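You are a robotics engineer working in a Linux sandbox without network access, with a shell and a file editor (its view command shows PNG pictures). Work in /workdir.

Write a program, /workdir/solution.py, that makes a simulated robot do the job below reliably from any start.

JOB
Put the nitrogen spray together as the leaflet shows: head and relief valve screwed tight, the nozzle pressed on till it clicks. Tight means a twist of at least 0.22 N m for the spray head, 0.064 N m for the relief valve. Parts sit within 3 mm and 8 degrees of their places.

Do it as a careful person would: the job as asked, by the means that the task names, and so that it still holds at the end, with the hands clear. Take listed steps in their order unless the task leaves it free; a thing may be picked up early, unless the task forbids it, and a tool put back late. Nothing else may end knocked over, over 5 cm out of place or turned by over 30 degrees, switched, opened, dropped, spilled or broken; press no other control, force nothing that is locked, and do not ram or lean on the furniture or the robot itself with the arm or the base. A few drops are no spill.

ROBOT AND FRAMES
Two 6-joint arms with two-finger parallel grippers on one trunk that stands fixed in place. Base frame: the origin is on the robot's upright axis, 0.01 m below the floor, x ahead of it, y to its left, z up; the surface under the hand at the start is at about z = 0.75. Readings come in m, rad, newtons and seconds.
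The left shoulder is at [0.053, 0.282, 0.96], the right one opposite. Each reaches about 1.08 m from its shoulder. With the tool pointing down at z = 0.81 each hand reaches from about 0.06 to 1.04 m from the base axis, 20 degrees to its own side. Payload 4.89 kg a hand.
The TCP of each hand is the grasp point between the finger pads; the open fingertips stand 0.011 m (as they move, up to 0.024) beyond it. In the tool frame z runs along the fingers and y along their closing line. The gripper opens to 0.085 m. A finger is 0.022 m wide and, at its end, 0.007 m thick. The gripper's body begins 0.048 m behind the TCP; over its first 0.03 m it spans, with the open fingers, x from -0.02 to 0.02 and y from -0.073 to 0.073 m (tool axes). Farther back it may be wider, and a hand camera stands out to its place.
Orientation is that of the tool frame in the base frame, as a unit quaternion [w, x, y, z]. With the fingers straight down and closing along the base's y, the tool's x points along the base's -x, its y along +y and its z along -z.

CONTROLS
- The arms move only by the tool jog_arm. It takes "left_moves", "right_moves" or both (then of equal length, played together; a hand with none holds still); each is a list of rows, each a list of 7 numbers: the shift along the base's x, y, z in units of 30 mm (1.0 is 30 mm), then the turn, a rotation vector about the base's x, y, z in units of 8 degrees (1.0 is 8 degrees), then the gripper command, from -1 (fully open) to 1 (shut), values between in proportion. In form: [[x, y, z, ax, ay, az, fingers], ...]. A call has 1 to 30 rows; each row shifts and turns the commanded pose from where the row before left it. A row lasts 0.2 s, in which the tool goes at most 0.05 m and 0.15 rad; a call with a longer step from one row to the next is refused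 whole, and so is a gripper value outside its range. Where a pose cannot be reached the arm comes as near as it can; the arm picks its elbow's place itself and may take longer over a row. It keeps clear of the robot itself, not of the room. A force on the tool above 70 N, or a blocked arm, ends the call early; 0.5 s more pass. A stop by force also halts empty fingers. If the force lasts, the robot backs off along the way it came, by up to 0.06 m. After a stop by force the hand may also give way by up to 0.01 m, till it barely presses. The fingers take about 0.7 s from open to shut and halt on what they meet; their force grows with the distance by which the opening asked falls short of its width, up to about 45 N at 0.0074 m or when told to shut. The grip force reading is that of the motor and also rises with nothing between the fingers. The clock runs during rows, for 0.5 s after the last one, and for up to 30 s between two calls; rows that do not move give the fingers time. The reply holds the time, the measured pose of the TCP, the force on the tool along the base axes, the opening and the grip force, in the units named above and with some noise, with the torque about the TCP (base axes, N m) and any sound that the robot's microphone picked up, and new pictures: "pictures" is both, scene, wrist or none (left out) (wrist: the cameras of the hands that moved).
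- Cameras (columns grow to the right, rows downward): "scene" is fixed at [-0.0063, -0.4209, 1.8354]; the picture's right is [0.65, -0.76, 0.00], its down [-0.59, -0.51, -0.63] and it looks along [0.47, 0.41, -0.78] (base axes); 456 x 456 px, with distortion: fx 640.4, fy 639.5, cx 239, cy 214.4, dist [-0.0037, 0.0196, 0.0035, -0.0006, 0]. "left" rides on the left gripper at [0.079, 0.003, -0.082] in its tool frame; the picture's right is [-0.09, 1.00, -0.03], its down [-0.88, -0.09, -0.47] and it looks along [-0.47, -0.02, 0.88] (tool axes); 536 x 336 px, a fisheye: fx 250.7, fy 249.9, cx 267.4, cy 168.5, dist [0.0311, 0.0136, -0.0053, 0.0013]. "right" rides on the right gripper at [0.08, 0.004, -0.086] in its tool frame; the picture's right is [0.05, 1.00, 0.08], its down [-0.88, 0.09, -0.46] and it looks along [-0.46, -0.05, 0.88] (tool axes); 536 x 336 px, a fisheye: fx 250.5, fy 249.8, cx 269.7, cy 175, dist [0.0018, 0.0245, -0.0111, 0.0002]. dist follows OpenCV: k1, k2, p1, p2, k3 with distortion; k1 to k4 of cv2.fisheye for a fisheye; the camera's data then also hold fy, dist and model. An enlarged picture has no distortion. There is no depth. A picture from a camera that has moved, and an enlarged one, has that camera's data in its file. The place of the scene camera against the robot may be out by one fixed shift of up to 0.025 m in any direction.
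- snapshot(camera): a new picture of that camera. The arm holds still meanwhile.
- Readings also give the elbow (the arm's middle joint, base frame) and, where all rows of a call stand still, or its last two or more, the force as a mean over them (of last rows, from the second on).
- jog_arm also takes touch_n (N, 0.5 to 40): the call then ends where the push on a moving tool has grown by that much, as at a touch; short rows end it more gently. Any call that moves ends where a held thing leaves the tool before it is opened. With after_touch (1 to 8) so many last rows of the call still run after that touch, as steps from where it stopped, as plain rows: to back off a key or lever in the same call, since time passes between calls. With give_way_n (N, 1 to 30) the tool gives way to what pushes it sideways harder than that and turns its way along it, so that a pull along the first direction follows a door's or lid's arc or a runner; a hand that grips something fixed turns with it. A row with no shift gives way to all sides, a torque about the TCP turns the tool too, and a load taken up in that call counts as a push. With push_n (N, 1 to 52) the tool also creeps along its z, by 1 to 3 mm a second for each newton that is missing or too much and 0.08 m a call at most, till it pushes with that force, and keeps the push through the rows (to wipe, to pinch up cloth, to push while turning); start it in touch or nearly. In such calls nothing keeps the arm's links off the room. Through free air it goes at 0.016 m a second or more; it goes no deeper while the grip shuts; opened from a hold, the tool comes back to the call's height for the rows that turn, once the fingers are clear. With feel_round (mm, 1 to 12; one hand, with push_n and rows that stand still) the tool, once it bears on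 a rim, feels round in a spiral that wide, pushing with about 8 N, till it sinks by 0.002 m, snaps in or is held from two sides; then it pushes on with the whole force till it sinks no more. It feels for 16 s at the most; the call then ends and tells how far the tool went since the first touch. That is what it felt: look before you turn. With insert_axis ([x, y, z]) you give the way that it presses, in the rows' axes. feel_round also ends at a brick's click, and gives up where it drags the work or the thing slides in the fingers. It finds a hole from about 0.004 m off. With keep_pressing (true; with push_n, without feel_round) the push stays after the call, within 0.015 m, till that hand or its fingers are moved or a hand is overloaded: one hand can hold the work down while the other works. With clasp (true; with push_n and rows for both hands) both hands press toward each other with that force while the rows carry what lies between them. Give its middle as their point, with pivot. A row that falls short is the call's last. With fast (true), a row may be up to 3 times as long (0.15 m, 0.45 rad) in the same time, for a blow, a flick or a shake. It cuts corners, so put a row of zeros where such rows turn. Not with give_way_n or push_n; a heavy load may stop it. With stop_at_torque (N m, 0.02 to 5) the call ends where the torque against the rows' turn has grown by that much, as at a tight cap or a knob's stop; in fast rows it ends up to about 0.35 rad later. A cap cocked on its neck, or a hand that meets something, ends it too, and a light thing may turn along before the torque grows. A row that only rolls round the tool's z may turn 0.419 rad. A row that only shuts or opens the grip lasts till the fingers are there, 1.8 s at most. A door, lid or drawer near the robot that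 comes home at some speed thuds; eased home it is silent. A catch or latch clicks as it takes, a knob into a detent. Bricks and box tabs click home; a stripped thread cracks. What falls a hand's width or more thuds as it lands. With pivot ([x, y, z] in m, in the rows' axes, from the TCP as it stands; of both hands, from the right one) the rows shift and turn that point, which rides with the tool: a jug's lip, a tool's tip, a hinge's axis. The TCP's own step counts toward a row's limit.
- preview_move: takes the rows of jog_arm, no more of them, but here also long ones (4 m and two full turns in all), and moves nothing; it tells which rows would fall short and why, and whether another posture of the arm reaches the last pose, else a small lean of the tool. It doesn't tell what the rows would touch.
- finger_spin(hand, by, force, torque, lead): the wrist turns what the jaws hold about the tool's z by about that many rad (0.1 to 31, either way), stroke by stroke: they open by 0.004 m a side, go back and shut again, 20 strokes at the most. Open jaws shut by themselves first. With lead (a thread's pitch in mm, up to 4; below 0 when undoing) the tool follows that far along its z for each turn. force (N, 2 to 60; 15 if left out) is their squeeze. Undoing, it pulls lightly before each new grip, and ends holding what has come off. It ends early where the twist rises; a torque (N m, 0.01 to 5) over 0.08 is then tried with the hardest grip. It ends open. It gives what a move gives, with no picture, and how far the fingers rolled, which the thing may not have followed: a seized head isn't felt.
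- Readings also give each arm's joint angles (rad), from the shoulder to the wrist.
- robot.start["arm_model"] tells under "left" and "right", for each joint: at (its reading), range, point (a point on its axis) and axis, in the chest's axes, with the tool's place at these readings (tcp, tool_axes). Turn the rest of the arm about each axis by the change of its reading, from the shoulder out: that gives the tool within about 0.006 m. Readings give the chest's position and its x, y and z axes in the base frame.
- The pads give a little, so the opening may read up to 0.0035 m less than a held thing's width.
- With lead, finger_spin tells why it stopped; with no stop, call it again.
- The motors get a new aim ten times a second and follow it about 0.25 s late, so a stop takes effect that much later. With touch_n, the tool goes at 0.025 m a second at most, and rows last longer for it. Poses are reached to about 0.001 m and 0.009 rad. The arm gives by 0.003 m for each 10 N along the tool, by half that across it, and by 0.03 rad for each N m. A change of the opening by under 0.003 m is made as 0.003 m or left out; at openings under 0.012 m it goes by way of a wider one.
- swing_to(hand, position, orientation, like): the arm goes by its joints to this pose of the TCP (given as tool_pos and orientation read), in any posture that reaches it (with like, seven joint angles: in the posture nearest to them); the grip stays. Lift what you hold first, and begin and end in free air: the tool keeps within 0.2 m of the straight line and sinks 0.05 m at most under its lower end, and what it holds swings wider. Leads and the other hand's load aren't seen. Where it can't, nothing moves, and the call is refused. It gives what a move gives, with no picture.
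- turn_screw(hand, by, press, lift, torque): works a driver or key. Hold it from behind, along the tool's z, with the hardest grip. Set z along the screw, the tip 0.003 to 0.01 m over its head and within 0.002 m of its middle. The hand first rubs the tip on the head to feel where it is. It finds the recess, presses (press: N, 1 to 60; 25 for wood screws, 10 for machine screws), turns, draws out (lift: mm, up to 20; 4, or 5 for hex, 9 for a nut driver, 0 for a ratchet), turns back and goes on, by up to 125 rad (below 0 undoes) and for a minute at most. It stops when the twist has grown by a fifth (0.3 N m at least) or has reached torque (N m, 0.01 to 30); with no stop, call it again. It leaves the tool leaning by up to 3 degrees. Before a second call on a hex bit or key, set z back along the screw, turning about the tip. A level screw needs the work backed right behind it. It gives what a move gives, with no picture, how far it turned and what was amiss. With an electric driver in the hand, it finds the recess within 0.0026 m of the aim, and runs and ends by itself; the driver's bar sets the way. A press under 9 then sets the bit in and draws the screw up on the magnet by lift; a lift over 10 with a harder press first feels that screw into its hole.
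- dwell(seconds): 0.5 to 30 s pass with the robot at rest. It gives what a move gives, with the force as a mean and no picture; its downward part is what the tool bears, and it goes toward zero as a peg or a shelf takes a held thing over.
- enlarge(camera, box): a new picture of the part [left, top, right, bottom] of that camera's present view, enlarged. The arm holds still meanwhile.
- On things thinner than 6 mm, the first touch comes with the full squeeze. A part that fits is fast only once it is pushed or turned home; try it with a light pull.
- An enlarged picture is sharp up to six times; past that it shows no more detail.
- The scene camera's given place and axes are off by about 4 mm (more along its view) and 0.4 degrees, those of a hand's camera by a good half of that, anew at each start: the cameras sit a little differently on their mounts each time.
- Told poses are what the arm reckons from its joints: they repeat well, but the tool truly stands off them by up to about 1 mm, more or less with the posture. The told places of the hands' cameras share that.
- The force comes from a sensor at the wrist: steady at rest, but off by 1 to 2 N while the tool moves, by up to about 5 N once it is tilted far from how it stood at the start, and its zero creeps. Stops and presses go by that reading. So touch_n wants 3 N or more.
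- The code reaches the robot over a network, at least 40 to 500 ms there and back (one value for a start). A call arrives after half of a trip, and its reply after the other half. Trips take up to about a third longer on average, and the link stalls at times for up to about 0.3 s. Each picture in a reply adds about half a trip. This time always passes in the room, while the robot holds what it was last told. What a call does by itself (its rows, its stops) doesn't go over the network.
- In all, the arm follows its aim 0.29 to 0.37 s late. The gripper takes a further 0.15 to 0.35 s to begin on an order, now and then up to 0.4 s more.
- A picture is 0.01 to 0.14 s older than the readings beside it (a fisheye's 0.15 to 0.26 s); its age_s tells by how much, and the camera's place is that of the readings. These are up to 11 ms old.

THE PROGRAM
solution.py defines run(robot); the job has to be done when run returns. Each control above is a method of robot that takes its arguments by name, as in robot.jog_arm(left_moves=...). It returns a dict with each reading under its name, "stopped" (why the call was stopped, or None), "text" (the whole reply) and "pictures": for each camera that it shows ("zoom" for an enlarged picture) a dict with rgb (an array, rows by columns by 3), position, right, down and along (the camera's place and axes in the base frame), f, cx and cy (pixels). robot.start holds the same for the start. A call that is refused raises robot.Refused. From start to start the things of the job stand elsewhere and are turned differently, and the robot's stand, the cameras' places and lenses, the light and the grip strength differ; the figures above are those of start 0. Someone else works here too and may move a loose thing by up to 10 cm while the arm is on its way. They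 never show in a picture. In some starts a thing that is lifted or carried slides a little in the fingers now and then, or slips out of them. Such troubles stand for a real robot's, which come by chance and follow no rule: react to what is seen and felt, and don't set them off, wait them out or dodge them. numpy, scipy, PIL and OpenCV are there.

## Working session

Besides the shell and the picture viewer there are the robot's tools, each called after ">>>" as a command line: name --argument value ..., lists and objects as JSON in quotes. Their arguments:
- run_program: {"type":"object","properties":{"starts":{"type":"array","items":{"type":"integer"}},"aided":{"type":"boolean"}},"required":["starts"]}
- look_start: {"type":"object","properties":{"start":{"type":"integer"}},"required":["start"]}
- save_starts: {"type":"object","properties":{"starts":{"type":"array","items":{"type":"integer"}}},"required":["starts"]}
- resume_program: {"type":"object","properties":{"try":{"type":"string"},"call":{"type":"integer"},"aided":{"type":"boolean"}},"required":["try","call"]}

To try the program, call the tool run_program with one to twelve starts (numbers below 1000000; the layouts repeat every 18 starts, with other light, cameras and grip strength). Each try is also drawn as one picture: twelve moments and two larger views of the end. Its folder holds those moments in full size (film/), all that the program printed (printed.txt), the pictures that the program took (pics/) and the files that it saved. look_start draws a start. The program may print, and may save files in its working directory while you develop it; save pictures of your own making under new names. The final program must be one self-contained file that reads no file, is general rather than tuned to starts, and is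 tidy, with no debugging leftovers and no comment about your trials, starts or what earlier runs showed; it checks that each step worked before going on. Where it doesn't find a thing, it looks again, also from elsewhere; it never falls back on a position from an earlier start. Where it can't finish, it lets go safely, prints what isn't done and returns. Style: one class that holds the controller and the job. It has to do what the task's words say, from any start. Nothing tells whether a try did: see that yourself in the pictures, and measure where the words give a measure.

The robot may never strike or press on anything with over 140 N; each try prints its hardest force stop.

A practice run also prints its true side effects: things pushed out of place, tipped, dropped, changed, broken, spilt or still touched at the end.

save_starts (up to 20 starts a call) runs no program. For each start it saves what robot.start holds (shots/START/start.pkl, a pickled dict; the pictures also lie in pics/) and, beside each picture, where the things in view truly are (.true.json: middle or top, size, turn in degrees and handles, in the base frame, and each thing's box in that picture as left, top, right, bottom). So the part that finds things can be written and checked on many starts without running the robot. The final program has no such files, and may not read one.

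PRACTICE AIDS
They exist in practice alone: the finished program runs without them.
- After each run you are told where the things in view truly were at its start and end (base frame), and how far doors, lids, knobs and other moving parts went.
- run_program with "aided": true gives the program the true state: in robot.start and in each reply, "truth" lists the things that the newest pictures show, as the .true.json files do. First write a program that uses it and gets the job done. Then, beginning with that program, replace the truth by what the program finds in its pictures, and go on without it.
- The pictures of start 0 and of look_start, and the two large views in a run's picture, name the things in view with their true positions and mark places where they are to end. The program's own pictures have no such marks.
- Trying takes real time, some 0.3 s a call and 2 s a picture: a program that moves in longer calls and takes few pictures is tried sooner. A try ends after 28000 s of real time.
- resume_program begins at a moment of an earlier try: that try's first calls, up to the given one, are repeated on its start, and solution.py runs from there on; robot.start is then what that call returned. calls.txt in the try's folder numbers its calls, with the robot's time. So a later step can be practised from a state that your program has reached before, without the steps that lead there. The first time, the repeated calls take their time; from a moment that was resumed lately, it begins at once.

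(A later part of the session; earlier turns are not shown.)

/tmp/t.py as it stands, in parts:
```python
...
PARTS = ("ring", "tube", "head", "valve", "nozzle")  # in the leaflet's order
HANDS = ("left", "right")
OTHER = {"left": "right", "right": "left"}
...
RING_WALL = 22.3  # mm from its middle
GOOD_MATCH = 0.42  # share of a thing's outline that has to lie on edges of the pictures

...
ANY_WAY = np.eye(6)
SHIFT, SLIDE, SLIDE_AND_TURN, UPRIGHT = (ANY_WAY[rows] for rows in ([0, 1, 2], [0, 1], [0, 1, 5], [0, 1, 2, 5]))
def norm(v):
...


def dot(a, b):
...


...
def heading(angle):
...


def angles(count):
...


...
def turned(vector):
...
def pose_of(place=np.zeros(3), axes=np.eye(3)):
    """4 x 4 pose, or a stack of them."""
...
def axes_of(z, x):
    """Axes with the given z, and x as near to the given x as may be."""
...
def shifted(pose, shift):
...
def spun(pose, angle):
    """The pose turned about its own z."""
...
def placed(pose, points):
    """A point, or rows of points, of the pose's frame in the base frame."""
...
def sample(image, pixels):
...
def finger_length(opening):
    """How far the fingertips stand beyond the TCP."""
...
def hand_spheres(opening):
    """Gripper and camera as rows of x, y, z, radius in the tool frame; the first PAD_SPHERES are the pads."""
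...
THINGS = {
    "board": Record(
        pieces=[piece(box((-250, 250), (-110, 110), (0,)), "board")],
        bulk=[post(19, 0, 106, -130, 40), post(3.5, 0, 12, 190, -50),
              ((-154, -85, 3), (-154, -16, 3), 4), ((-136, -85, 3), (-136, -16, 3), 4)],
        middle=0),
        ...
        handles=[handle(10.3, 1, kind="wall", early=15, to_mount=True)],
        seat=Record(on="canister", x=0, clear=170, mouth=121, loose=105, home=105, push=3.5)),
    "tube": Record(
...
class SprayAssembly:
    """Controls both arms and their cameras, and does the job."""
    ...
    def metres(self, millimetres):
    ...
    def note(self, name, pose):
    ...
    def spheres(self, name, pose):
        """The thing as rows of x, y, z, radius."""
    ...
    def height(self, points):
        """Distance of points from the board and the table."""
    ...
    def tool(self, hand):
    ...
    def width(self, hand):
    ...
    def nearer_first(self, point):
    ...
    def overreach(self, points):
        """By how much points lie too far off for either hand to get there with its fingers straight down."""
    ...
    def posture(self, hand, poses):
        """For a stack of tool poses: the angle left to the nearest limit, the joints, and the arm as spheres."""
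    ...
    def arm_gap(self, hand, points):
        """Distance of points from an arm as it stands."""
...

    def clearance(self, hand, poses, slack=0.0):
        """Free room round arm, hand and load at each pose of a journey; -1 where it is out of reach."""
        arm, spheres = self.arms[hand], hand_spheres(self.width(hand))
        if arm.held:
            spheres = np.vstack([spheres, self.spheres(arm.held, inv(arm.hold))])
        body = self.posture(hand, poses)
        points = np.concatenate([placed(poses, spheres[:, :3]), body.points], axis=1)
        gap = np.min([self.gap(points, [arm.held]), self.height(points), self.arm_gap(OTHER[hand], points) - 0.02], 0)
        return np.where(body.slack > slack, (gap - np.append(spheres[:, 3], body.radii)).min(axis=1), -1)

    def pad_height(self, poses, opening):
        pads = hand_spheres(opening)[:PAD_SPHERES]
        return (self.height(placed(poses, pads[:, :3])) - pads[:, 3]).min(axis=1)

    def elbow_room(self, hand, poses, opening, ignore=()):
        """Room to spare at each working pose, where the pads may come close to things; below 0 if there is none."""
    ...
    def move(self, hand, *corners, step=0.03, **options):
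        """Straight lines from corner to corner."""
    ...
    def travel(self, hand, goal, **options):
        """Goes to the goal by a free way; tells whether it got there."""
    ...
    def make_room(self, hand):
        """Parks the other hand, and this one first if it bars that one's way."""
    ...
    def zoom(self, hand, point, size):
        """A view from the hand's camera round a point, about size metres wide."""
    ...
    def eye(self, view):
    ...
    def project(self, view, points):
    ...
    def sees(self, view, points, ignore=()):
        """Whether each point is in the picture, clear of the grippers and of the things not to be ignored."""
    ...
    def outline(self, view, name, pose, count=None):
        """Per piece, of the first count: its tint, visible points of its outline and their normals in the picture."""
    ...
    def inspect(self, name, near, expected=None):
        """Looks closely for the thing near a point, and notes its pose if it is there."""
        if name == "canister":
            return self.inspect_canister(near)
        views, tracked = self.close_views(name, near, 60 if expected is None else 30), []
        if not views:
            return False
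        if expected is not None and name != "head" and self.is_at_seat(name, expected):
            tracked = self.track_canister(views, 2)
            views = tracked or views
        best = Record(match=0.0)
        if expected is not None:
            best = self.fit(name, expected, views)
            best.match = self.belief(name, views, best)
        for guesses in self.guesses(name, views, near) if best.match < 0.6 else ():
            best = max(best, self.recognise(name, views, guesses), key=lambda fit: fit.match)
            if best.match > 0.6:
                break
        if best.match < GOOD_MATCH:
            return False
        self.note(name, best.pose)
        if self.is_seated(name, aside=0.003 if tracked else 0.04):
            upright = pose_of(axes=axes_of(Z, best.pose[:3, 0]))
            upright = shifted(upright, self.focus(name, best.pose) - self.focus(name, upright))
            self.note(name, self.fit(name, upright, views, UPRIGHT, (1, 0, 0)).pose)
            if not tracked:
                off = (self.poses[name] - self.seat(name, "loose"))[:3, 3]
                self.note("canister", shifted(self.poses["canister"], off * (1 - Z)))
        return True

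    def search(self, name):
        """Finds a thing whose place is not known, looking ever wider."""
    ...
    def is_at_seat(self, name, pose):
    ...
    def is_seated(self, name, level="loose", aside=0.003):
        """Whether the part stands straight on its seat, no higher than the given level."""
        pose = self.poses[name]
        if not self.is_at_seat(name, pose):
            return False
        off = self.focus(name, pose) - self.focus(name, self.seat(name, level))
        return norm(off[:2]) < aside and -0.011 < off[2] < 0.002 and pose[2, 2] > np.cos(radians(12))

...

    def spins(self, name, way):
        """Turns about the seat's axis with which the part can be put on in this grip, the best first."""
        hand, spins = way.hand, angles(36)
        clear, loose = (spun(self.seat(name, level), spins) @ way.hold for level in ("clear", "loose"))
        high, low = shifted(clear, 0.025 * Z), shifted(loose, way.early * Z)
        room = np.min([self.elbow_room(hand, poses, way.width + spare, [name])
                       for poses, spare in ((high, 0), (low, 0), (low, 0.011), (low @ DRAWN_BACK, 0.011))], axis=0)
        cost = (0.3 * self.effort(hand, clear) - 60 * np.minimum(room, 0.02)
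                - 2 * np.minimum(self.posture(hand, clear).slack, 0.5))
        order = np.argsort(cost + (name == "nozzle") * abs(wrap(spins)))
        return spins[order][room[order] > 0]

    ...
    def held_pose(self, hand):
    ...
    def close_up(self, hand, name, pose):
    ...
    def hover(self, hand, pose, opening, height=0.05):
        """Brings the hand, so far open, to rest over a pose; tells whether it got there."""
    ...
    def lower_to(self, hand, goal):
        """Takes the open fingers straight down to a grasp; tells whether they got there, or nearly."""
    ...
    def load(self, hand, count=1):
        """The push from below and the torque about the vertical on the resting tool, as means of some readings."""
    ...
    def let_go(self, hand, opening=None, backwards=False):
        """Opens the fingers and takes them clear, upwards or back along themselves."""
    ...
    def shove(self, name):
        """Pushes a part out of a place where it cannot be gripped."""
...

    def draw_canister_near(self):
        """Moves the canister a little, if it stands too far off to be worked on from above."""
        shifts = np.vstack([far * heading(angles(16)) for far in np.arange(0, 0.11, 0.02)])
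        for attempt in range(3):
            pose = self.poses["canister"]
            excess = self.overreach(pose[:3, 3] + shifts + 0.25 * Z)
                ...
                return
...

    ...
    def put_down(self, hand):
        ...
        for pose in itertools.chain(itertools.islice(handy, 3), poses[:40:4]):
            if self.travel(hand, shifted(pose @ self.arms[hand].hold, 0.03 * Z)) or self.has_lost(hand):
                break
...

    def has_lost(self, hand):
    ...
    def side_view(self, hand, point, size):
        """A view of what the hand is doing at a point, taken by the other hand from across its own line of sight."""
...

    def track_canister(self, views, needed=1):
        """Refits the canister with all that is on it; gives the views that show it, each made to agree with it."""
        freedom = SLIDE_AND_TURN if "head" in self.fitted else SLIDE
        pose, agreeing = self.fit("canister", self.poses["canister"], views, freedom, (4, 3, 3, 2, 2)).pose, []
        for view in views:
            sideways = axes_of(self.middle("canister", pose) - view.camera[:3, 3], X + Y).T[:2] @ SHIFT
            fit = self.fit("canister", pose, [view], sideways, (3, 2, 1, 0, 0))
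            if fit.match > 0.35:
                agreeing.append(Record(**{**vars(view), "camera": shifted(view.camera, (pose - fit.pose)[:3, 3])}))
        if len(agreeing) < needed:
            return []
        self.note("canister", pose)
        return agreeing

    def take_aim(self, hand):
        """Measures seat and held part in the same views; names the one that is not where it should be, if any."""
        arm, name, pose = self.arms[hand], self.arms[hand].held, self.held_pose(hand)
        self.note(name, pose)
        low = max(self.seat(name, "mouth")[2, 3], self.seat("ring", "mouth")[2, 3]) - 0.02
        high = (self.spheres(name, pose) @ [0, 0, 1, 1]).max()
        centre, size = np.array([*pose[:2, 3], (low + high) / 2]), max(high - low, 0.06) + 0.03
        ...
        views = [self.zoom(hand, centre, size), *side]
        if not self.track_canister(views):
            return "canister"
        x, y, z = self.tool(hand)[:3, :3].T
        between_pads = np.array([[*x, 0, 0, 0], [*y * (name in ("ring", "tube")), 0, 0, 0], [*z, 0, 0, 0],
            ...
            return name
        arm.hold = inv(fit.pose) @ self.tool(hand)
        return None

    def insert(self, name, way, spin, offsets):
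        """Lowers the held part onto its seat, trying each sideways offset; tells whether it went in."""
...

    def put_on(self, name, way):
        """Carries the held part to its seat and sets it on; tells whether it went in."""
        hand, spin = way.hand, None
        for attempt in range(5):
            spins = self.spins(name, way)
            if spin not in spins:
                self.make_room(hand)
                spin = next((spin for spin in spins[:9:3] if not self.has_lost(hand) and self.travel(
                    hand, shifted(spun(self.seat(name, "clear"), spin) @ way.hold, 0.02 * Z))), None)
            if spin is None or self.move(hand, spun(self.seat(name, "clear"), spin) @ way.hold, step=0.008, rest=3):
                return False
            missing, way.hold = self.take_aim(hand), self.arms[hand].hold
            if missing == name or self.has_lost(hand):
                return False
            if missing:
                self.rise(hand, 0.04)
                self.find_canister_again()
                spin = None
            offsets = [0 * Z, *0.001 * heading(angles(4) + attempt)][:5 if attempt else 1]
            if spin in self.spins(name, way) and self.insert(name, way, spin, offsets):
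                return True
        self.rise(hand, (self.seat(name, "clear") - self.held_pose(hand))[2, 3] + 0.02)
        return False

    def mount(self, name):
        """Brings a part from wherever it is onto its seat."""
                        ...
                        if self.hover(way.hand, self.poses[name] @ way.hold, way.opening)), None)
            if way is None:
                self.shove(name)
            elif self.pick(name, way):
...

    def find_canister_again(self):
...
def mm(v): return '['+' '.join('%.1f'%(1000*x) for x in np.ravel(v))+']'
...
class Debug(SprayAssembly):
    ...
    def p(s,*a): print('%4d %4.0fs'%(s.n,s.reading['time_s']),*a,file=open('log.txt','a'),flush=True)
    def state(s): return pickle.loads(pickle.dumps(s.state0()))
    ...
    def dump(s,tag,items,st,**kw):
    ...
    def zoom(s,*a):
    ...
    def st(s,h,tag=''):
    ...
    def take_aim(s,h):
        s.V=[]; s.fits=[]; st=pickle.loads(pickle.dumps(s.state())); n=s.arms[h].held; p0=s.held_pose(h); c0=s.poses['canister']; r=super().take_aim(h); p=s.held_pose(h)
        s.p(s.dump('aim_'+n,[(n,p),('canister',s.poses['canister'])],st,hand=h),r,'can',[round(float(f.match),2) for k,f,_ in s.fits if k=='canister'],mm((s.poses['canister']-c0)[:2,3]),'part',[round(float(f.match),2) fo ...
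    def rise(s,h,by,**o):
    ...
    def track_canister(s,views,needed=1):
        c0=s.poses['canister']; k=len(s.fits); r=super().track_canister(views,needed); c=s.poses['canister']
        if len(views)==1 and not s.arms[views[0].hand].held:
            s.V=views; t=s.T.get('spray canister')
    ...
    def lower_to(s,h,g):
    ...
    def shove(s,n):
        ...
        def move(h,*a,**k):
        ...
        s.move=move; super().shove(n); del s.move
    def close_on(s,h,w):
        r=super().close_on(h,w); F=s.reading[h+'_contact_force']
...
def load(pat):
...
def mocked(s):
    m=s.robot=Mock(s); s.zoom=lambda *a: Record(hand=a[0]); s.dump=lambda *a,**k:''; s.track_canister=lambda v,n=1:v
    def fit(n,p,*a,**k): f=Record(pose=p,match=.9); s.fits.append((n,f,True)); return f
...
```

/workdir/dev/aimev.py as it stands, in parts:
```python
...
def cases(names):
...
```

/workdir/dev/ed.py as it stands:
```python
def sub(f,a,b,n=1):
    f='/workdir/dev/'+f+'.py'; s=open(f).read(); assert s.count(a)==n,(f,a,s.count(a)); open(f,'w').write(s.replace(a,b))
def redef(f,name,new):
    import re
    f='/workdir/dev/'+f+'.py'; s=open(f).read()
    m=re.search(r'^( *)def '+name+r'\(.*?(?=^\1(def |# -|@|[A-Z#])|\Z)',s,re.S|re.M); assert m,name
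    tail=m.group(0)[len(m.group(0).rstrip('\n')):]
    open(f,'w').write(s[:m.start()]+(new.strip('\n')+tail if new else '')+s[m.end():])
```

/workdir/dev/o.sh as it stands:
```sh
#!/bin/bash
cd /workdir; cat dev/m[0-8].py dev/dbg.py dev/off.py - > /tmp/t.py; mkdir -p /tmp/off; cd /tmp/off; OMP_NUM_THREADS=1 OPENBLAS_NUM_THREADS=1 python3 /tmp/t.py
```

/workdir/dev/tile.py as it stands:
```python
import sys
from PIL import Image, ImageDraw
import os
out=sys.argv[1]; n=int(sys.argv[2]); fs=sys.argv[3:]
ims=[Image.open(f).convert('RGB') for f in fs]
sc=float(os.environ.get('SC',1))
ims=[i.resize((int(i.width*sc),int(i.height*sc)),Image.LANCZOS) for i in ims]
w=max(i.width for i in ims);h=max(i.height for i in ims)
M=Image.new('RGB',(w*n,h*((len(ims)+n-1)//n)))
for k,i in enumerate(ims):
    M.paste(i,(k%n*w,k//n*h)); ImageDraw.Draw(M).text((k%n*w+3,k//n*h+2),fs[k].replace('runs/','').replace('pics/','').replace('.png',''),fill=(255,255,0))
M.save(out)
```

```bash
cd /workdir/dev; python3 - <<'E'
from ed import *
sub('m0','clear=170, mouth=121','clear=200, mouth=121')
sub('m4','-0.011 < off[2] < 0.002','-0.011 < off[2] < 0.003')
redef('m4','track_canister','''
    def track_canister(self, views, needed=1):
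        """Refits the canister with all that is on it; gives None if fewer views than needed show it.

        Else it gives those views, each made to agree with the canister, and the height by which they saw it too high.
        """
        known, agreeing = self.poses["canister"], []
        freedom = ANY_WAY[[True, True, len(views) > 1, False, False, "head" in self.fitted]]
        seen = self.fit("canister", known, views, freedom, (4, 3, 3, 2, 2)).pose
        pose = shifted(seen, (known - seen)[2, 3] * Z)
        for view in views:
            sideways = axes_of(self.middle("canister", seen) - view.camera[:3, 3], X + Y).T[:2] @ SHIFT
            fit = self.fit("canister", seen, [view], sideways, (3, 2, 1, 0, 0))
            if fit.match > 0.35:
                agreeing.append(Record(**{**vars(view), "camera": shifted(view.camera, (pose - fit.pose)[:3, 3])}))
        if len(agreeing) < needed:
            return None
        self.note("canister", pose)
        return Record(views=agreeing, too_high=(seen - known)[2, 3])
''')
sub('m4','''        if not self.track_canister(views):
            return "canister"
''','''        tracked = self.track_canister(views)
        if not tracked:
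            return "canister"
''')
sub('m4','''        arm.hold = inv(fit.pose) @ self.tool(hand)
''','''        arm.hold = inv(shifted(fit.pose, -tracked.too_high * Z)) @ self.tool(hand)
''')
sub('m3','''60 if expected is None else 30), []''','''60 if expected is None else 30), None''')
sub('m3','''views = tracked or views''','''views = tracked.views if tracked else views''')
sub('m4','''    def draw_canister_near(self):''','''    def fetch(self, name):
        """Grips a far-off part in whatever way can be reached and draws it nearer; tells whether there was a way."""
        body, middle = self.spheres(name, self.poses[name]), self.middle(name, self.poses[name])
        leans = np.array(list(itertools.product(range(0, 360, 15), np.linspace(-70, 70, 15))))
        axes, choices = axes_of(-Z, X) @ Rotation.from_euler("ZY", leans, degrees=True).as_matrix(), []
        for hand, opening in itertools.product(HANDS, (0.03, 0.045, 0.06, 0.08)):
            poses = pose_of(middle, axes) @ pose_of((0.006 - finger_length(opening)) * Z)
            low = np.minimum(self.pad_height(poses, opening), self.pad_height(poses, 0))
            poses = shifted(poses, np.maximum(0.001 - low, 0)[:, None] * Z)
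            room = np.min([self.elbow_room(hand, shifted(poses, lift * Z), opening - gap)
                           for lift, gap in ((0, 0), (0, 0.008), (0.015, 0.008), (0.05, 0))], axis=0)
            costs = 30 * opening + abs(radians(leans[:, 1])) - np.minimum(self.posture(hand, poses).slack, 0.5)
            choices += [(costs[k], hand, poses[k], opening) for k in np.flatnonzero(room > 0)]
        for _, hand, pose, opening in sorted(choices, key=lambda choice: choice[0])[:4]:
            shifts = np.vstack([far * heading(angles(24)) for far in (0.05, 0.1, 0.15)])
            paths = body[:, None, None, :3] + np.linspace(0.2 * shifts, shifts, 5)
            room = (self.gap(paths, [name]) - body[:, None, None, 3]).min(axis=(0, 1))
            shift = shifts[np.argmin(norm(middle + shifts - self.arms[hand].base) - 3 * np.minimum(room, 0.06))]
            if self.hover(hand, pose, opening):
                if self.lower_to(hand, pose) and self.grip(hand, 0) > 0.001 and not self.rise(hand, 0.012):
                    self.solids.pop(name)
                    self.travel(hand, shifted(pose, shift + 0.015 * Z), step=0.012)
                    self.rise(hand, -0.025, step=0.002, touch_n=4)
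                    self.note(name, shifted(self.poses[name], (self.tool(hand) - pose)[:3, 3]))
                self.let_go(hand, opening)
                return True
        return False

    def level_ring(self):
        """Presses on both sides of a ring that hangs aslant on the canister's neck."""
        seat, opening = self.seat("ring", "home")[:3, 3], self.metres(2 * RING_WALL) - 0.002
        place = seat + (self.metres(6) + finger_length(opening)) * Z
        poses = spun(pose_of(place, axes_of(-Z, self.poses["ring"][:3, 2])), radians([90, -90, 60, -60, 120, -120]))
        for hand, pose in itertools.product(self.nearer_first(seat), poses):
            if self.elbow_room(hand, pose[None], opening, ["ring"])[0] > 0 and self.hover(hand, pose, opening):
                self.lower_to(hand, pose)
                self.rise(hand, 0.05)
                return

    def dislodge(self, name):
        """Shifts a part that cannot be gripped by a handle where it is."""
        if name == "ring" and self.is_at_seat(name, self.poses[name]):
            self.level_ring()
        elif self.overreach(self.middle(name, self.poses[name]) + 0.08 * Z) < -0.06 or not self.fetch(name):
            self.shove(name)

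    def draw_canister_near(self):''')
sub('m4','''            if way is None:
                self.shove(name)''','''            if way is None:
                self.dislodge(name)''')
sub('off','s.track_canister=lambda v,n=1:v','s.track_canister=lambda v,n=1:Record(views=v,too_high=0)')
sub('dbg','''    def close_on(s,h,w):''','''    def dislodge(s,n):
        s.p('DISLODGE',n); super().dislodge(n); s.p('  dislodged',s.poses[n][:3,3])
    def fetch(s,n):
        g=s.grip
        def grip(h,o):
            r=g(h,o); s.st(h,'  fetch grip %.3f z=%s'%(o,s.tool(h)[:3,2].round(2))); return r
        s.grip=grip; r=super().fetch(n); del s.grip; return r
    def close_on(s,h,w):''')
sub('dbg','''        if len(views)==1 and not s.arms''','''        s.dz=r and round(1000*r.too_high,1)
        if len(views)==1 and not s.arms''')
sub('dbg','''mm((s.poses['canister']-c0)[:2,3]),'part',''','''mm((s.poses['canister']-c0)[:2,3]),s.dz,'part',''')
E
./o.sh <<'E'
import io,contextlib
s,V,d=load('042_start40/47_insp'); m=mocked(s); print(s.poses['nozzle'][:3,3])
s.fetch('nozzle')
# reach map
s.hover=lambda h,p,o:(_ for _ in ()).throw(KeyError((h,round(np.degrees(np.arccos(-p[2,2]))),o)))
for name in PARTS:
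  body=s.spheres(name,np.eye(4)); row=[]
  for x in (.95,1.0,1.05,1.1,1.14):
    c=0
    for a in angles(6):
        rise=radians(THINGS[name].rests[0]); P=pose_of([x,0,s.floor],axes_of(np.cos(rise)*heading(a)+np.sin(rise)*Z,heading(a+pi/2))); P=shifted(P,P[:3,3]-s.middle(name,P))
        pts=placed(P,body[:,:3]); P=shifted(P,(s.floor-s.height(pts*(1-Z)+s.floor*Z)-pts[:,2]+body[:,3]).max()*Z); k=s.poses[name]; s.note(name,P)
        try: SprayAssembly.fetch(s,name)
        except KeyError as e: c+=1
        s.note(name,k)
    row.append(c)
  print(name,row)
E
```

```text
[ 1.0449 -0.0097  0.7433]
ring [6, 6, 0, 0, 0]
tube [6, 6, 0, 0, 0]
head [6, 6, 0, 0, 0]
valve [6, 6, 0, 0, 0]
nozzle [6, 6, 0, 0, 0]
```

```bash
cd /workdir/dev; cat > spill.py <<'E'
import re,multiprocessing as mp
def spill(s,name,views,pose,mmout):
    T=[]
    for view in views:
        for tint,points,normals in s.outline(view,name,pose,1):
            pts=placed(pose,points); px=s.project(view,pts); c=s.project(view,s.middle(name,pose))
            sg=np.sign(np.mean(dot(px-c,normals)))
            T.append(sample(s.tint(view,tint),(px+sg*normals*mmout/1000*view.f/norm(pts[0]-view.camera[:3,3]))[None])[0]>.5)
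    return np.concatenate(T).mean(),sg
def job(c):
    f,name,m,p,ax=c; s,V,d=load(f); V=V[-3:]
    P=s.fit(name,pose_of(p,axes_of(ax,X+.3*Y)),V,count=1).pose
    return f,name,m,[round(spill(s,name,V,P,k)[0],3) for k in (2,4)],spill(s,name,V,P,2)[1]
C=[]
for f in sorted(glob.glob('/workdir/runs/04[12]*/log.txt')):
    for l in open(f):
        m=re.search(r'(\d+_inspect_(nozzle|valve|ring|tube|head)) True m (\S+) .* at \[([^]]*)\] ax \[([^]]*)\]',l)
        if m and float(m.group(4).split()[2])<.8: C.append((f[14:-7]+m.group(1),m.group(2),float(m.group(3)),np.array(m.group(4).split(),float),np.array(m.group(5).split(),float)))
C=[c for c in C if not(c[1]=='tube' and c[4][2]>.9)]
with mp.Pool(2) as p: R=p.map(job,C)
for n in PARTS:
    for bad in (0,1):
        A=[r for r,c in zip(R,C) if r[1]==n and (abs(c[3][1])>.42)==bad]
        if A: print(n,bad,len(A),'m',np.sort([r[2] for r in A])[[0,1,2,3,-1]],'spill',[np.sort([r[3][k] for r in A])[[0,len(A)//2,-4,-3,-2,-1]] for k in (0,1)],{r[4] for r in A})
print([r[:4] for r in R if r[1]=='nozzle' and '46' in r[0]])
E
./o.sh < spill.py | sed 's/np.float64//g' | cut -c1-900; cd ..; grep -n -B6 -A3 "79\|above 70\|force" runs/042_start46/log.txt | grep -i -B6 -A3 "STOP.*force" | cut -c1-200; SC=0.8 python3 dev/tile.py view/a.png 1 runs/042_start46/80_inspect_nozzle.jpg
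```

```text
ring 0 31 m [0.52 0.69 0.76 0.87 0.99] spill [array([0.   , 0.   , 0.   , 0.   , 0.033, 0.071]), array([0.   , 0.   , 0.   , 0.   , 0.   , 0.029])] {(1.0)}
tube 0 45 m [0.64 0.8  0.83 0.83 0.96] spill [array([0.   , 0.   , 0.006, 0.006, 0.007, 0.015]), array([0.   , 0.   , 0.006, 0.007, 0.01 , 0.015])] {(1.0)}
head 0 33 m [0.64 0.66 0.71 0.71 0.86] spill [array([0.   , 0.129, 0.217, 0.242, 0.25 , 0.415]), array([0.   , 0.054, 0.122, 0.15 , 0.2  , 0.338])] {(1.0)}
valve 0 33 m [0.59 0.62 0.65 0.68 0.9 ] spill [array([0., 0., 0., 0., 0., 0.]), array([0., 0., 0., 0., 0., 0.])] {(1.0)}
nozzle 0 44 m [0.43 0.44 0.45 0.66 0.83] spill [array([0.   , 0.   , 0.   , 0.169, 0.179, 0.234]), array([0.   , 0.   , 0.   , 0.147, 0.154, 0.16 ])] {(1.0)}
nozzle 1 6 m [0.42 0.43 0.45 0.48 0.51] spill [array([0.151, 0.229, 0.226, 0.229, 0.23 , 0.237]), array([0.094, 0.16 , 0.14 , 0.16 , 0.186, 0.194])] {(1.0)}
[('042_start40/46_inspect_nozzle', 'nozzle', 0.81, [(0.0), (0.0)]), ('042_start46/03_inspect_nozzle', 'nozzle', 0.73, [(0.0), (0.0)]), ('042_start46/60_inspect_nozzle', 'nozzle', 0.42, [(0.226), (0.137)]), ('042_start46/65_inspect_nozzle', 'nozzle', 0.45, [(0.237), (0.186)]), ('042_start46/70_inspect_nozzle', 'nozzle', 0.5, [(0.204), (0.194)]), ('042_start46/74_inspect_nozzle', 'nozzle', 0.43, [(0.23), (0.14)]), ('042_start46/76_inspect_nozzle', 'nozzle', 0.48, [(0.151), (0.094)]), ('042_start46/80_inspect_nozzle', 'nozzle', 0.51, [(0.229), (0.16)]), ('042_start46/99_inspect_nozzle', 'nozzle', 0.43, [(0.169), (0.147)]), ('042_start46/105_inspect_nozzle', 'nozzle', 0.45, [(0.234), (0.16)]), ('042_start46/119_inspect_nozzle', 'nozzle', 0.44, [(0.179), (0.154)])]
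30- 191  515s 19_inspect_tube True m 0.81 alt 0.00 at [ 0.781 -0.039  0.78 ] ax [0.01 0.   1.  ]
31- 191  515s MOUNTED tube [-0.5 -0.5 1.5] cpu 16
32- 191  515s DONE tube
33- 198  532s 20_pick_head True right tilt 90 cam -0.0 open 71 m 0.72 moved [-0.3 -0.2 0.0] w 0.0526 37.4
34- 203  543s 21_aim_head canister can [0.13, 0.17, 0.17] [0.0 0.0] part [] [-0.5 -0.2 0.1] 0.0deg
35- 216  577s 22_aim_head head can [0.31, 0.0, 0.46] [0.4 0.2] part [0.21, 0.28] [0.0 -0.1 0.0] 0.0deg
36: 218  588s STOP stopped in row 9 (right hand): the force on the tool passed its limit at 79 N (the readings are from after the
37- 219  593s TEXT ['heard: thud']
38- 221  597s put down head [0.6776 0.0508 0.7863]
39- 228  618s 23_inspect_head True m 0.66 alt 0.09 at [0.696 0.001 0.784] ax [-0.95  0.31 -0.02]
```

View /workdir/view/a.png

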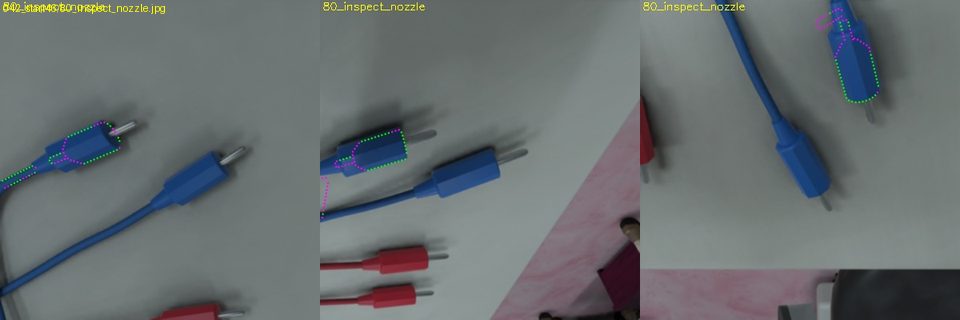

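```bash
cd /workdir; sed -n 2,3p runs/042_start46/log.txt | cut -c1-150; sed -n 9,62p runs/042_start46/log.txt | grep -v "touch head" | cut -c1-140; SC=0.7 python3 dev/tile.py view/a.png 2 runs/042_start46/21_aim_head.jpg runs/042_start46/22_aim_head.jpg
```

```text
  29   75s cal right [ 0.7826 -0.0387  0.8727  0.9647] None [-1.2 0.3 -1.5]
  41  120s cal left [ 0.7825 -0.0391  0.8734  0.9656] None [-3.6 -0.6 2.0]
  81  233s 07_pick_ring True right tilt 90 cam -0.0 open 28 m 0.99 moved [-0.2 0.2 0.0] w 0.0101 38.1
  86  244s 08_aim_ring None can [0.6, 0.47, 1.0] [0.2 -0.4] part [0.93] [0.6 -0.1 -0.6] 0.8deg
  89  260s   touch ring [-48.5 96.0 -101.3]
  91  264s put down ring [0.7343 0.0567 0.7563]
  98  286s 09_inspect_ring True m 0.95 alt 0.00 at [0.735 0.056 0.756] ax [-0.01  0.    1.  ]
 104  298s   lower False [0.5 0.4 4.8] [0.1, 0.0, 0.5]
 106  302s 10_pick_ring False left tilt 90 cam -0.0 open 28 m 0.92 moved [-0.1 0.1 0.0] w 0.0284 0.1
 112  316s 11_inspect_ring True m 0.87 alt 0.00 at [0.756 0.064 0.756] ax [ 0. -0.  1.]
 120  336s 12_pick_ring True left tilt 90 cam -0.0 open 28 m 0.98 moved [0.2 -0.2 0.0] w 0.0101 38.0
 125  347s 13_aim_ring None can [0.66, 0.54, 1.0] [-0.5 0.3] part [0.79] [0.2 -0.3 1.6] 1.5deg
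 132  361s   touch ring [0.2 -0.0 13.5]
 141  382s 14_inspect_ring True m 0.93 alt 0.00 at [ 0.782 -0.038  0.857] ax [ 0.   -0.01  1.  ]
 141  382s MOUNTED ring [-0.3 1.0 -0.1] cpu 14
 141  382s DONE ring
 149  407s 15_pick_tube True left tilt 12 cam -1.0 open 23 m 0.92 moved [-0.3 -0.7 0.0] w 0.0058 35.8
 150  410s STOP stopped in row 4 (left hand): the held thing left the tool; the commanded pose is now the measured one
 152  413s put down tube [ 0.5808 -0.0483  0.835 ]
 159  434s 16_inspect_tube True m 0.93 alt 0.47 at [ 0.579 -0.053  0.749] ax [ 0.8  -0.56  0.21]
 168  461s 17_pick_tube True left tilt 12 cam -1.0 open 30 m 0.94 moved [-0.1 -0.7 0.0] w 0.0122 37.7
 173  474s 18_aim_tube None can [0.85, 0.99, 0.9] [-0.3 -0.4] part [0.94] [1.6 -0.0 -3.0] 0.7deg
 182  494s   touch tube [0.1 0.8 -0.1]
 191  515s 19_inspect_tube True m 0.81 alt 0.00 at [ 0.781 -0.039  0.78 ] ax [0.01 0.   1.  ]
 191  515s MOUNTED tube [-0.5 -0.5 1.5] cpu 16
 191  515s DONE tube
 198  532s 20_pick_head True right tilt 90 cam -0.0 open 71 m 0.72 moved [-0.3 -0.2 0.0] w 0.0526 37.4
 203  543s 21_aim_head canister can [0.13, 0.17, 0.17] [0.0 0.0] part [] [-0.5 -0.2 0.1] 0.0deg
 216  577s 22_aim_head head can [0.31, 0.0, 0.46] [0.4 0.2] part [0.21, 0.28] [0.0 -0.1 0.0] 0.0deg
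 218  588s STOP stopped in row 9 (right hand): the force on the tool passed its limit at 79 N (the readings are from after the
 219  593s TEXT ['heard: thud']
 221  597s put down head [0.6776 0.0508 0.7863]
 228  618s 23_inspect_head True m 0.66 alt 0.09 at [0.696 0.001 0.784] ax [-0.95  0.31 -0.02]
 235  638s STOP stopped in row 6 (left hand): the held thing left the tool; the commanded pose is now the measured one
 237  642s 24_pick_head False left tilt 12 cam 1.0 open 71 m 0.70 moved [-0.7 0.2 0.0] w 0.0716 0.1
 243  655s 25_inspect_head False m 0.25 alt 0.00 at [0.597 0.012 0.816] ax [ 0.7   0.05 -0.71]
 257  691s overview 6 26_overview
 264  712s 27_inspect_head True m 0.74 alt 0.00 at [0.728 0.139 0.784] ax [-1.   -0.07 -0.03]
 272  736s 28_pick_head True left tilt 12 cam -1.0 open 71 m 0.78 moved [-0.0 0.0 0.0] w 0.0536 37.3
 277  750s 29_aim_head None can [0.58, 0.61, 0.0] [1.5 1.8] part [0.65] [0.7 0.0 0.1] 0.6deg
 288  768s 30_aim_head None can [0.56, 0.62, 0.0] [-0.2 0.0] part [0.7] [0.2 -0.0 0.1] 0.2deg
 306  807s 31_inspect_head True m 0.74 alt 0.00 at [ 0.785 -0.04   0.867] ax [ 0. -0.  1.]
 306  807s MOUNTED head [0.0 0.0 -2.3] cpu 30
 309  814s    32_track [0.55, 0.63] [-0.3 0.3] -0.4deg None
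 315  837s   run right False 215 of 215 z 168.9 [-0.6 -0.5 -1.9] F [-2.2, -1.4, 14.2] T [-0.13, 0.19, 0.0] w 0.0518
 319  848s    33_track [0.63, 0.67] [0.2 0.5] 0.2deg None
 324  868s   run right False 180 of 180 z 167.7 [0.2 0.2 -1.3] F [0.6, 0.2, 13.9] T [-0.12, 0.21, -0.01] w 0.0526
 328  878s    34_track [0.65, 0.71] [0.5 0.1] -0.2deg None
 335  902s   run right False 180 of 180 z 166.9 [-0.2 -0.1 -1.1] F [-1.8, -0.7, 13.9] T [-0.13, 0.1, 0.01] w 0.0518
 339  913s    35_track [0.63, 0.66] [0.1 0.4] 0.4deg None
 343  923s   run right True 39 of 180 z 166.3 [-0.4 0.6 -2.5] F [0.6, 0.4, 0.1] T [0.11, -0.02, -0.05] w 0.0526
 346  931s    36_track [0.56, 0.71] [0.7 -1.0] 0.6deg None
 367  961s   tighten 0.022 zero -0.018 -1 4 5 4 4 3 4 3 4 2 4 5 4 12deg F [-1.8, -0.4, 45.9] [1.3 0.4 -3.2]
 371  968s    37_track [0.56, 0.64] [1.2 0.2] -0.1deg None
```

View /workdir/view/a.png

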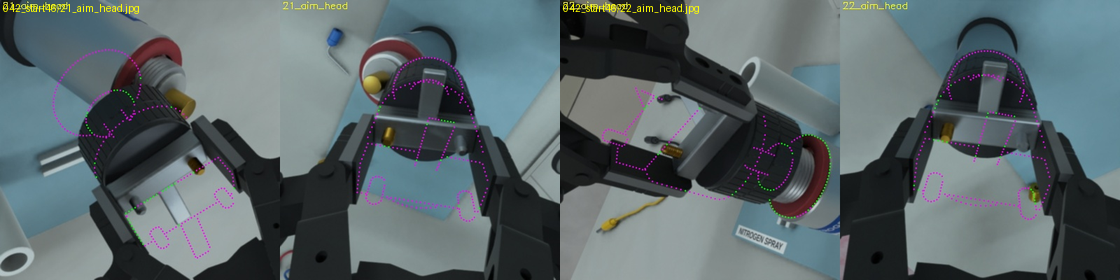

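```bash
cd /workdir/dev; python3 - <<'E'
from ed import *
sub('m0','''GOOD_MATCH = 0.42''','''LONGEST_SLIDE = 0.027  # m by which a carried part may come to hang lower in the fingers
GOOD_MATCH = 0.42''')
redef('m1','clearance','''
    def clearance(self, hand, poses, slack=0.0):
        """Free room round arm, hand and load at each pose of a journey; -1 where it is out of reach."""
        arm, spheres, body = self.arms[hand], hand_spheres(self.width(hand)), self.posture(hand, poses)
        points, radii = [placed(poses, spheres[:, :3]), body.points], [spheres[:, 3], body.radii]
        if arm.held:
            load = self.spheres(arm.held, inv(arm.hold))
            points += [placed(poses, load[:, :3]) - slide * Z for slide in (0, LONGEST_SLIDE)]
            radii += 2 * [load[:, 3]]
        points = np.concatenate(points, axis=1)
        gap = np.min([self.gap(points, [arm.held]), self.height(points), self.arm_gap(OTHER[hand], points) - 0.02], 0)
        return np.where(body.slack > slack, (gap - np.concatenate(radii)).min(axis=1), -1)
''')
redef('m4','take_aim','''
    def fit_held(self, hand, views):
        """Fits the held part, which may have slid or swung a little between the pads; None if it is not there."""
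        name, hold, pose = self.arms[hand].held, self.arms[hand].hold, self.held_pose(hand)
        x, y, z = self.tool(hand)[:3, :3].T
        between_pads = np.array([[*x, 0, 0, 0], [*y * (name in ("ring", "tube")), 0, 0, 0], [*z, 0, 0, 0],
                                 [0, 0, 0, *y], [0, 0, 0, *pose[:3, 2] * (name in ("head", "nozzle"))]])
        fit = self.fit(name, pose, views, between_pads)
        if fit.match < 0.6:
            slides = itertools.product((-0.005, 0, 0.005), (-0.005, 0, 0.005), np.linspace(-0.24, 0.24, 7))
            fits = [self.fit(name, self.tool(hand) @ pose_of([a, 0, b], turned(turn * Y)) @ inv(hold), views,
                             between_pads, (5, 3, 2)) for a, b, turn in slides]
            again = self.fit(name, max(fits, key=lambda fit: fit.match).pose, views, between_pads)
            fit = again if again.match > fit.match + 0.05 else fit
        return fit if fit.match > 0.35 else None

    def take_aim(self, hand):
        """Measures seat and held part in the same views; names the one that is not where it should be, if any."""
        name, pose = self.arms[hand].held, self.held_pose(hand)
        self.note(name, pose)
        low = max(self.seat(name, "mouth")[2, 3], self.seat("ring", "mouth")[2, 3]) - 0.02
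        high = (self.spheres(name, pose) @ [0, 0, 1, 1]).max()
        centre, size = np.array([*pose[:2, 3], (low + high) / 2]), max(high - low, 0.06) + 0.03
        side = self.side_view(hand, centre, size)
        views = [self.zoom(hand, centre, size), *side]
        tracked, fit = self.track_canister(views), self.fit_held(hand, views)
        if not (tracked and fit):
            return "canister" if fit else name
        self.arms[hand].hold = inv(shifted(fit.pose, -tracked.too_high * Z)) @ self.tool(hand)
        return None

    def carry_to_seat(self, name, way, spins):
        """Brings the held part to rest close over its seat; gives the spin with which it got there, or None."""
        hand = way.hand
        self.make_room(hand)
        for spin in spins[:9:3]:
            clear = spun(self.seat(name, "clear"), spin) @ way.hold
            if self.travel(hand, shifted(clear, LONGEST_SLIDE * Z), rest=3):
                in_place = self.fit_held(hand, [self.close_up(hand, name, self.held_pose(hand))])
                return spin if in_place and not self.move(hand, clear, step=0.005, rest=3, touch_n=5) else None
            if self.has_lost(hand):
                break
        return None
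''')
redef('m4','put_on','''
    def put_on(self, name, way):
        """Carries the held part to its seat and sets it on; tells whether it went in."""
        hand, spin, spins = way.hand, None, self.spins(name, way)
        for attempt in range(5):
            if spin not in spins:
                spin = self.carry_to_seat(name, way, spins)
            if spin is None:
                return False
            missing = self.take_aim(hand)
            way.hold = self.arms[hand].hold
            spins = self.spins(name, way, leeway=0.003)
            offsets = [0 * Z, *0.001 * heading(angles(4) + attempt)][:5 if attempt else 1]
            if not missing and spin in spins and self.insert(name, way, spin, offsets):
                return True
            stays = not missing and spin in spins and attempt < 4
            height = (self.seat(name, "clear") - self.held_pose(hand))[2, 3] + (0 if stays else LONGEST_SLIDE + 0.005)
            self.rise(hand, height, rest=3)
            if missing == name or self.has_lost(hand):
                return False
            if missing:
                self.find_canister_again()
                spin, spins = None, self.spins(name, way)
        return False
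''')
sub('m4','''    def spins(self, name, way):
        """Turns about the seat's axis with which the part can be put on in this grip, the best first."""''','''    def spins(self, name, way, leeway=0.0):
        """Turns about the seat's axis with which the part gets within leeway of it in this grip, the best first."""''')
sub('m4','high, low = shifted(clear, 0.025 * Z), shifted(loose, way.early * Z)','high, low = shifted(clear, (LONGEST_SLIDE - leeway) * Z), shifted(loose, (way.early + leeway) * Z)')
sub('m4','shifted(pose @ self.arms[hand].hold, 0.03 * Z))','shifted(pose @ self.arms[hand].hold, 0.05 * Z))')
redef('m2','belief','''
    def spill(self, name, pose, views):
        """Share of the outline of the part's coloured body beyond which that colour goes on, as on a plug's lead."""
        beyond = [[False]]
        for view in views:
            for tint, points, normals in self.outline(view, name, pose, 1):
                margin = 0.002 * view.f / norm((pose - view.camera)[:3, 3])
                pixels = self.project(view, placed(pose, points)) + margin * normals
                beyond.append(sample(self.tint(view, tint), pixels[None])[0] > 0.5)
        return np.concatenate(beyond).mean()

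    def belief(self, name, views, fit):
        """A fit's match, lessened where the part would be mostly hidden, inside something, or a bit of a look-alike."""
        if name == "canister" or self.is_at_seat(name, fit.pose):
            return fit.match
        points, radii = np.hsplit(self.spheres(name, fit.pose), [3])
        seen = np.mean([self.sees(view, points, [name]) for view in views])
        room = np.minimum(self.height(points), self.gap(points, set(PARTS) - set(self.fitted))) - radii[:, 0]
        spill = 0 if name == "head" else self.spill(name, fit.pose, views)  # its shadow is as dark as the head
        return fit.match * min(seen / 0.65, 1) * (room.min() > -0.005) * max(1 - 3 * spill, 0)
''')
sub('dbg','''    def close_on(s,h,w):''','''    def fit_held(s,h,views):
        r=super().fit_held(h,views); n=s.arms[h].held
        if len(views)==1:
            s.V=list(views); s.p('  held',r and '%.2f %s'%(r.match,mm((r.pose-s.held_pose(h))[:3,3]@s.tool(h)[:3,:3])),'' if r else s.dump('held_'+n,[(n,s.held_pose(h))],s.state(),hand=h))
        return r
    def close_on(s,h,w):''')
E
(cat aimev.py; cat <<'E'
def job(c):
    f,name,T=c; s,V,d=load(f); h=d['hand']; v=[v for v in V if v.hand==h]; r=SprayAssembly.fit_held(s,h,v); m=r.match if r else 0
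    s.arms[h].hold=inv(shifted(s.held_pose(h),.022*Z))@s.tool(h); r=SprayAssembly.fit_held(s,h,v) if hash(f)%3==0 else Record(match=-1)
    return name,m,r.match if r else 0,f
with mp.Pool(2) as p: R=p.map(job,cases(PARTS)+[('042_start46/21_aim','bad',0),('042_start46/22_aim','bad',0)])
for n in PARTS+('bad',): print(n,np.sort([r[1] for r in R if r[0]==n])[:8].round(2),'slid',np.sort([r[2] for r in R if r[0]==n and r[2]>=0]).round(2))
E
) | ./o.sh
```

```text
ring [0.88 0.9  0.9  0.9  0.91 0.92 0.92 0.93] slid [0.88 0.92 0.92 0.93 0.95 0.96 0.97 0.97 0.98 0.98 0.98 0.99]
tube [0.65 0.68 0.73 0.75 0.75 0.76 0.77 0.78] slid [0.49 0.62 0.62 0.63 0.64 0.65 0.65 0.66 0.68 0.69 0.72 0.83]
head [0.54 0.54 0.55 0.55 0.55 0.56 0.56 0.56] slid [0.   0.   0.   0.   0.   0.   0.36 0.38 0.38 0.39 0.42 0.42 0.53 0.55 0.73 0.75]
valve [0.43 0.49 0.55 0.61 0.62 0.63 0.63 0.64] slid [0.   0.   0.38 0.43 0.44 0.47 0.5  0.63 0.71 0.73]
nozzle [0.57 0.61 0.62 0.63 0.65 0.67 0.67 0.68] slid [0.   0.   0.36 0.36 0.37 0.41 0.41 0.44 0.5  0.55 0.56 0.61]
bad [0.  0.4] slid []
```

```bash
cd /workdir/dev; ./o.sh <<'E'
s,V,d=load('042_start40/47_insp'); m=mocked(s); name='nozzle'
middle=s.middle(name,s.poses[name]); print(middle,s.floor,s.leaflet.round(2)); a=s.arms['left']; print(a.base,a.offset,a.upper,a.fore,a.link,a.length)
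leans = np.array(list(itertools.product(range(0, 360, 15), np.linspace(-85, 85, 35))))
axes=axes_of(-Z, X) @ Rotation.from_euler("ZY", leans, degrees=True).as_matrix(); opening=.045
poses = pose_of(middle, axes) @ pose_of((0.006 - finger_length(opening)) * Z)
low = np.minimum(s.pad_height(poses, opening), s.pad_height(poses, 0)); poses = shifted(poses, np.maximum(0.001 - low, 0)[:, None] * Z)
for h in HANDS:
    B=s.posture(h,poses); sp=hand_spheres(opening)
    for k in np.argsort(-B.slack)[:40:5]:
        print(h,leans[k],B.slack[k].round(2),B.joints[k].round(2),'arm gap %.3f height %.3f hand height %.3f'%((s.gap(B.points[k])-B.radii).min(),(s.height(B.points[k])-B.radii).min(),(s.height(placed(poses[k],sp[40:,:3]))-sp[40:,3]).min()))
E
```

```text
[ 1.0516 -0.0033  0.7432] 0.7450956611140874 [[ 0.84  0.2   0.5   0.83]
 [ 0.23 -0.97  0.    0.42]
 [-0.23  0.97 -0.    0.03]
 [ 0.    0.    1.    1.01]
 [-0.97 -0.23  0.   -0.31]]
[0.0599 0.4199 0.9601] -0.13404224999999997 0.42497236890563933 0.39202253268890014 0.10006097865191807 0.24202127
left [210. -60.] 0.01 [-0.22  1.67  0.23  2.92  1.3   0.16] arm gap -0.045 height -0.025 hand height -0.028
left [30. 65.] -0.07 [-0.21  1.73  0.15  3.    1.29 -3.01] arm gap -0.047 height -0.051 hand height 0.012
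left [15. 55.] -0.17 [-0.28  1.67  0.15  2.78  1.59  3.13] arm gap -0.066 height -0.002 hand height 0.019
left [345.  25.] -0.22 [-0.34  1.58  0.    1.95  1.81  2.59] arm gap -0.063 height 0.119 hand height 0.035
left [345. -30.] -0.22 [-0.22  1.52  0.    1.04  1.34  2.71] arm gap -0.014 height 0.113 hand height 0.033
left [345.  -5.] -0.22 [-0.27  1.52  0.    1.44  1.53  2.61] arm gap -0.028 height 0.132 hand height 0.040
left [345. -60.] -0.22 [-0.19  1.57  0.    0.57  1.19  2.9 ] arm gap -0.014 height 0.051 hand height -0.028
left [345. -35.] -0.22 [-0.22  1.52  0.    0.96  1.3   2.74] arm gap -0.012 height 0.105 hand height 0.031
right [150. -60.] 0.05 [ 0.21  1.65  0.27  2.94  1.3  -0.16] arm gap -0.108 height -0.025 hand height -0.028
right [150. -65.] -0.01 [ 0.2   1.7   0.21  3.03  1.28 -0.14] arm gap -0.121 height -0.050 hand height -0.041
right [165. -65.] -0.07 [0.28 1.73 0.15 3.02 1.58 0.01] arm gap -0.138 height -0.052 hand height -0.041
right [345.  65.] -0.18 [ 0.28  1.73  0.15  3.02  1.58 -3.14] arm gap -0.138 height -0.052 hand height 0.012
right [345.  40.] -0.22 [ 0.28  1.66  0.    2.36  1.58 -3.13] arm gap -0.119 height 0.070 hand height 0.028
right [345.  -5.] -0.22 [ 0.27  1.52  0.    1.43  1.57 -3.13] arm gap -0.087 height 0.132 hand height 0.040
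right [345. -60.] -0.22 [ 0.27  1.56  0.    0.52  1.56 -3.14] arm gap -0.096 height 0.051 hand height -0.028
right [345. -35.] -0.22 [ 0.27  1.52  0.    0.91  1.57 -3.13] arm gap -0.087 height 0.105 hand height 0.031
```

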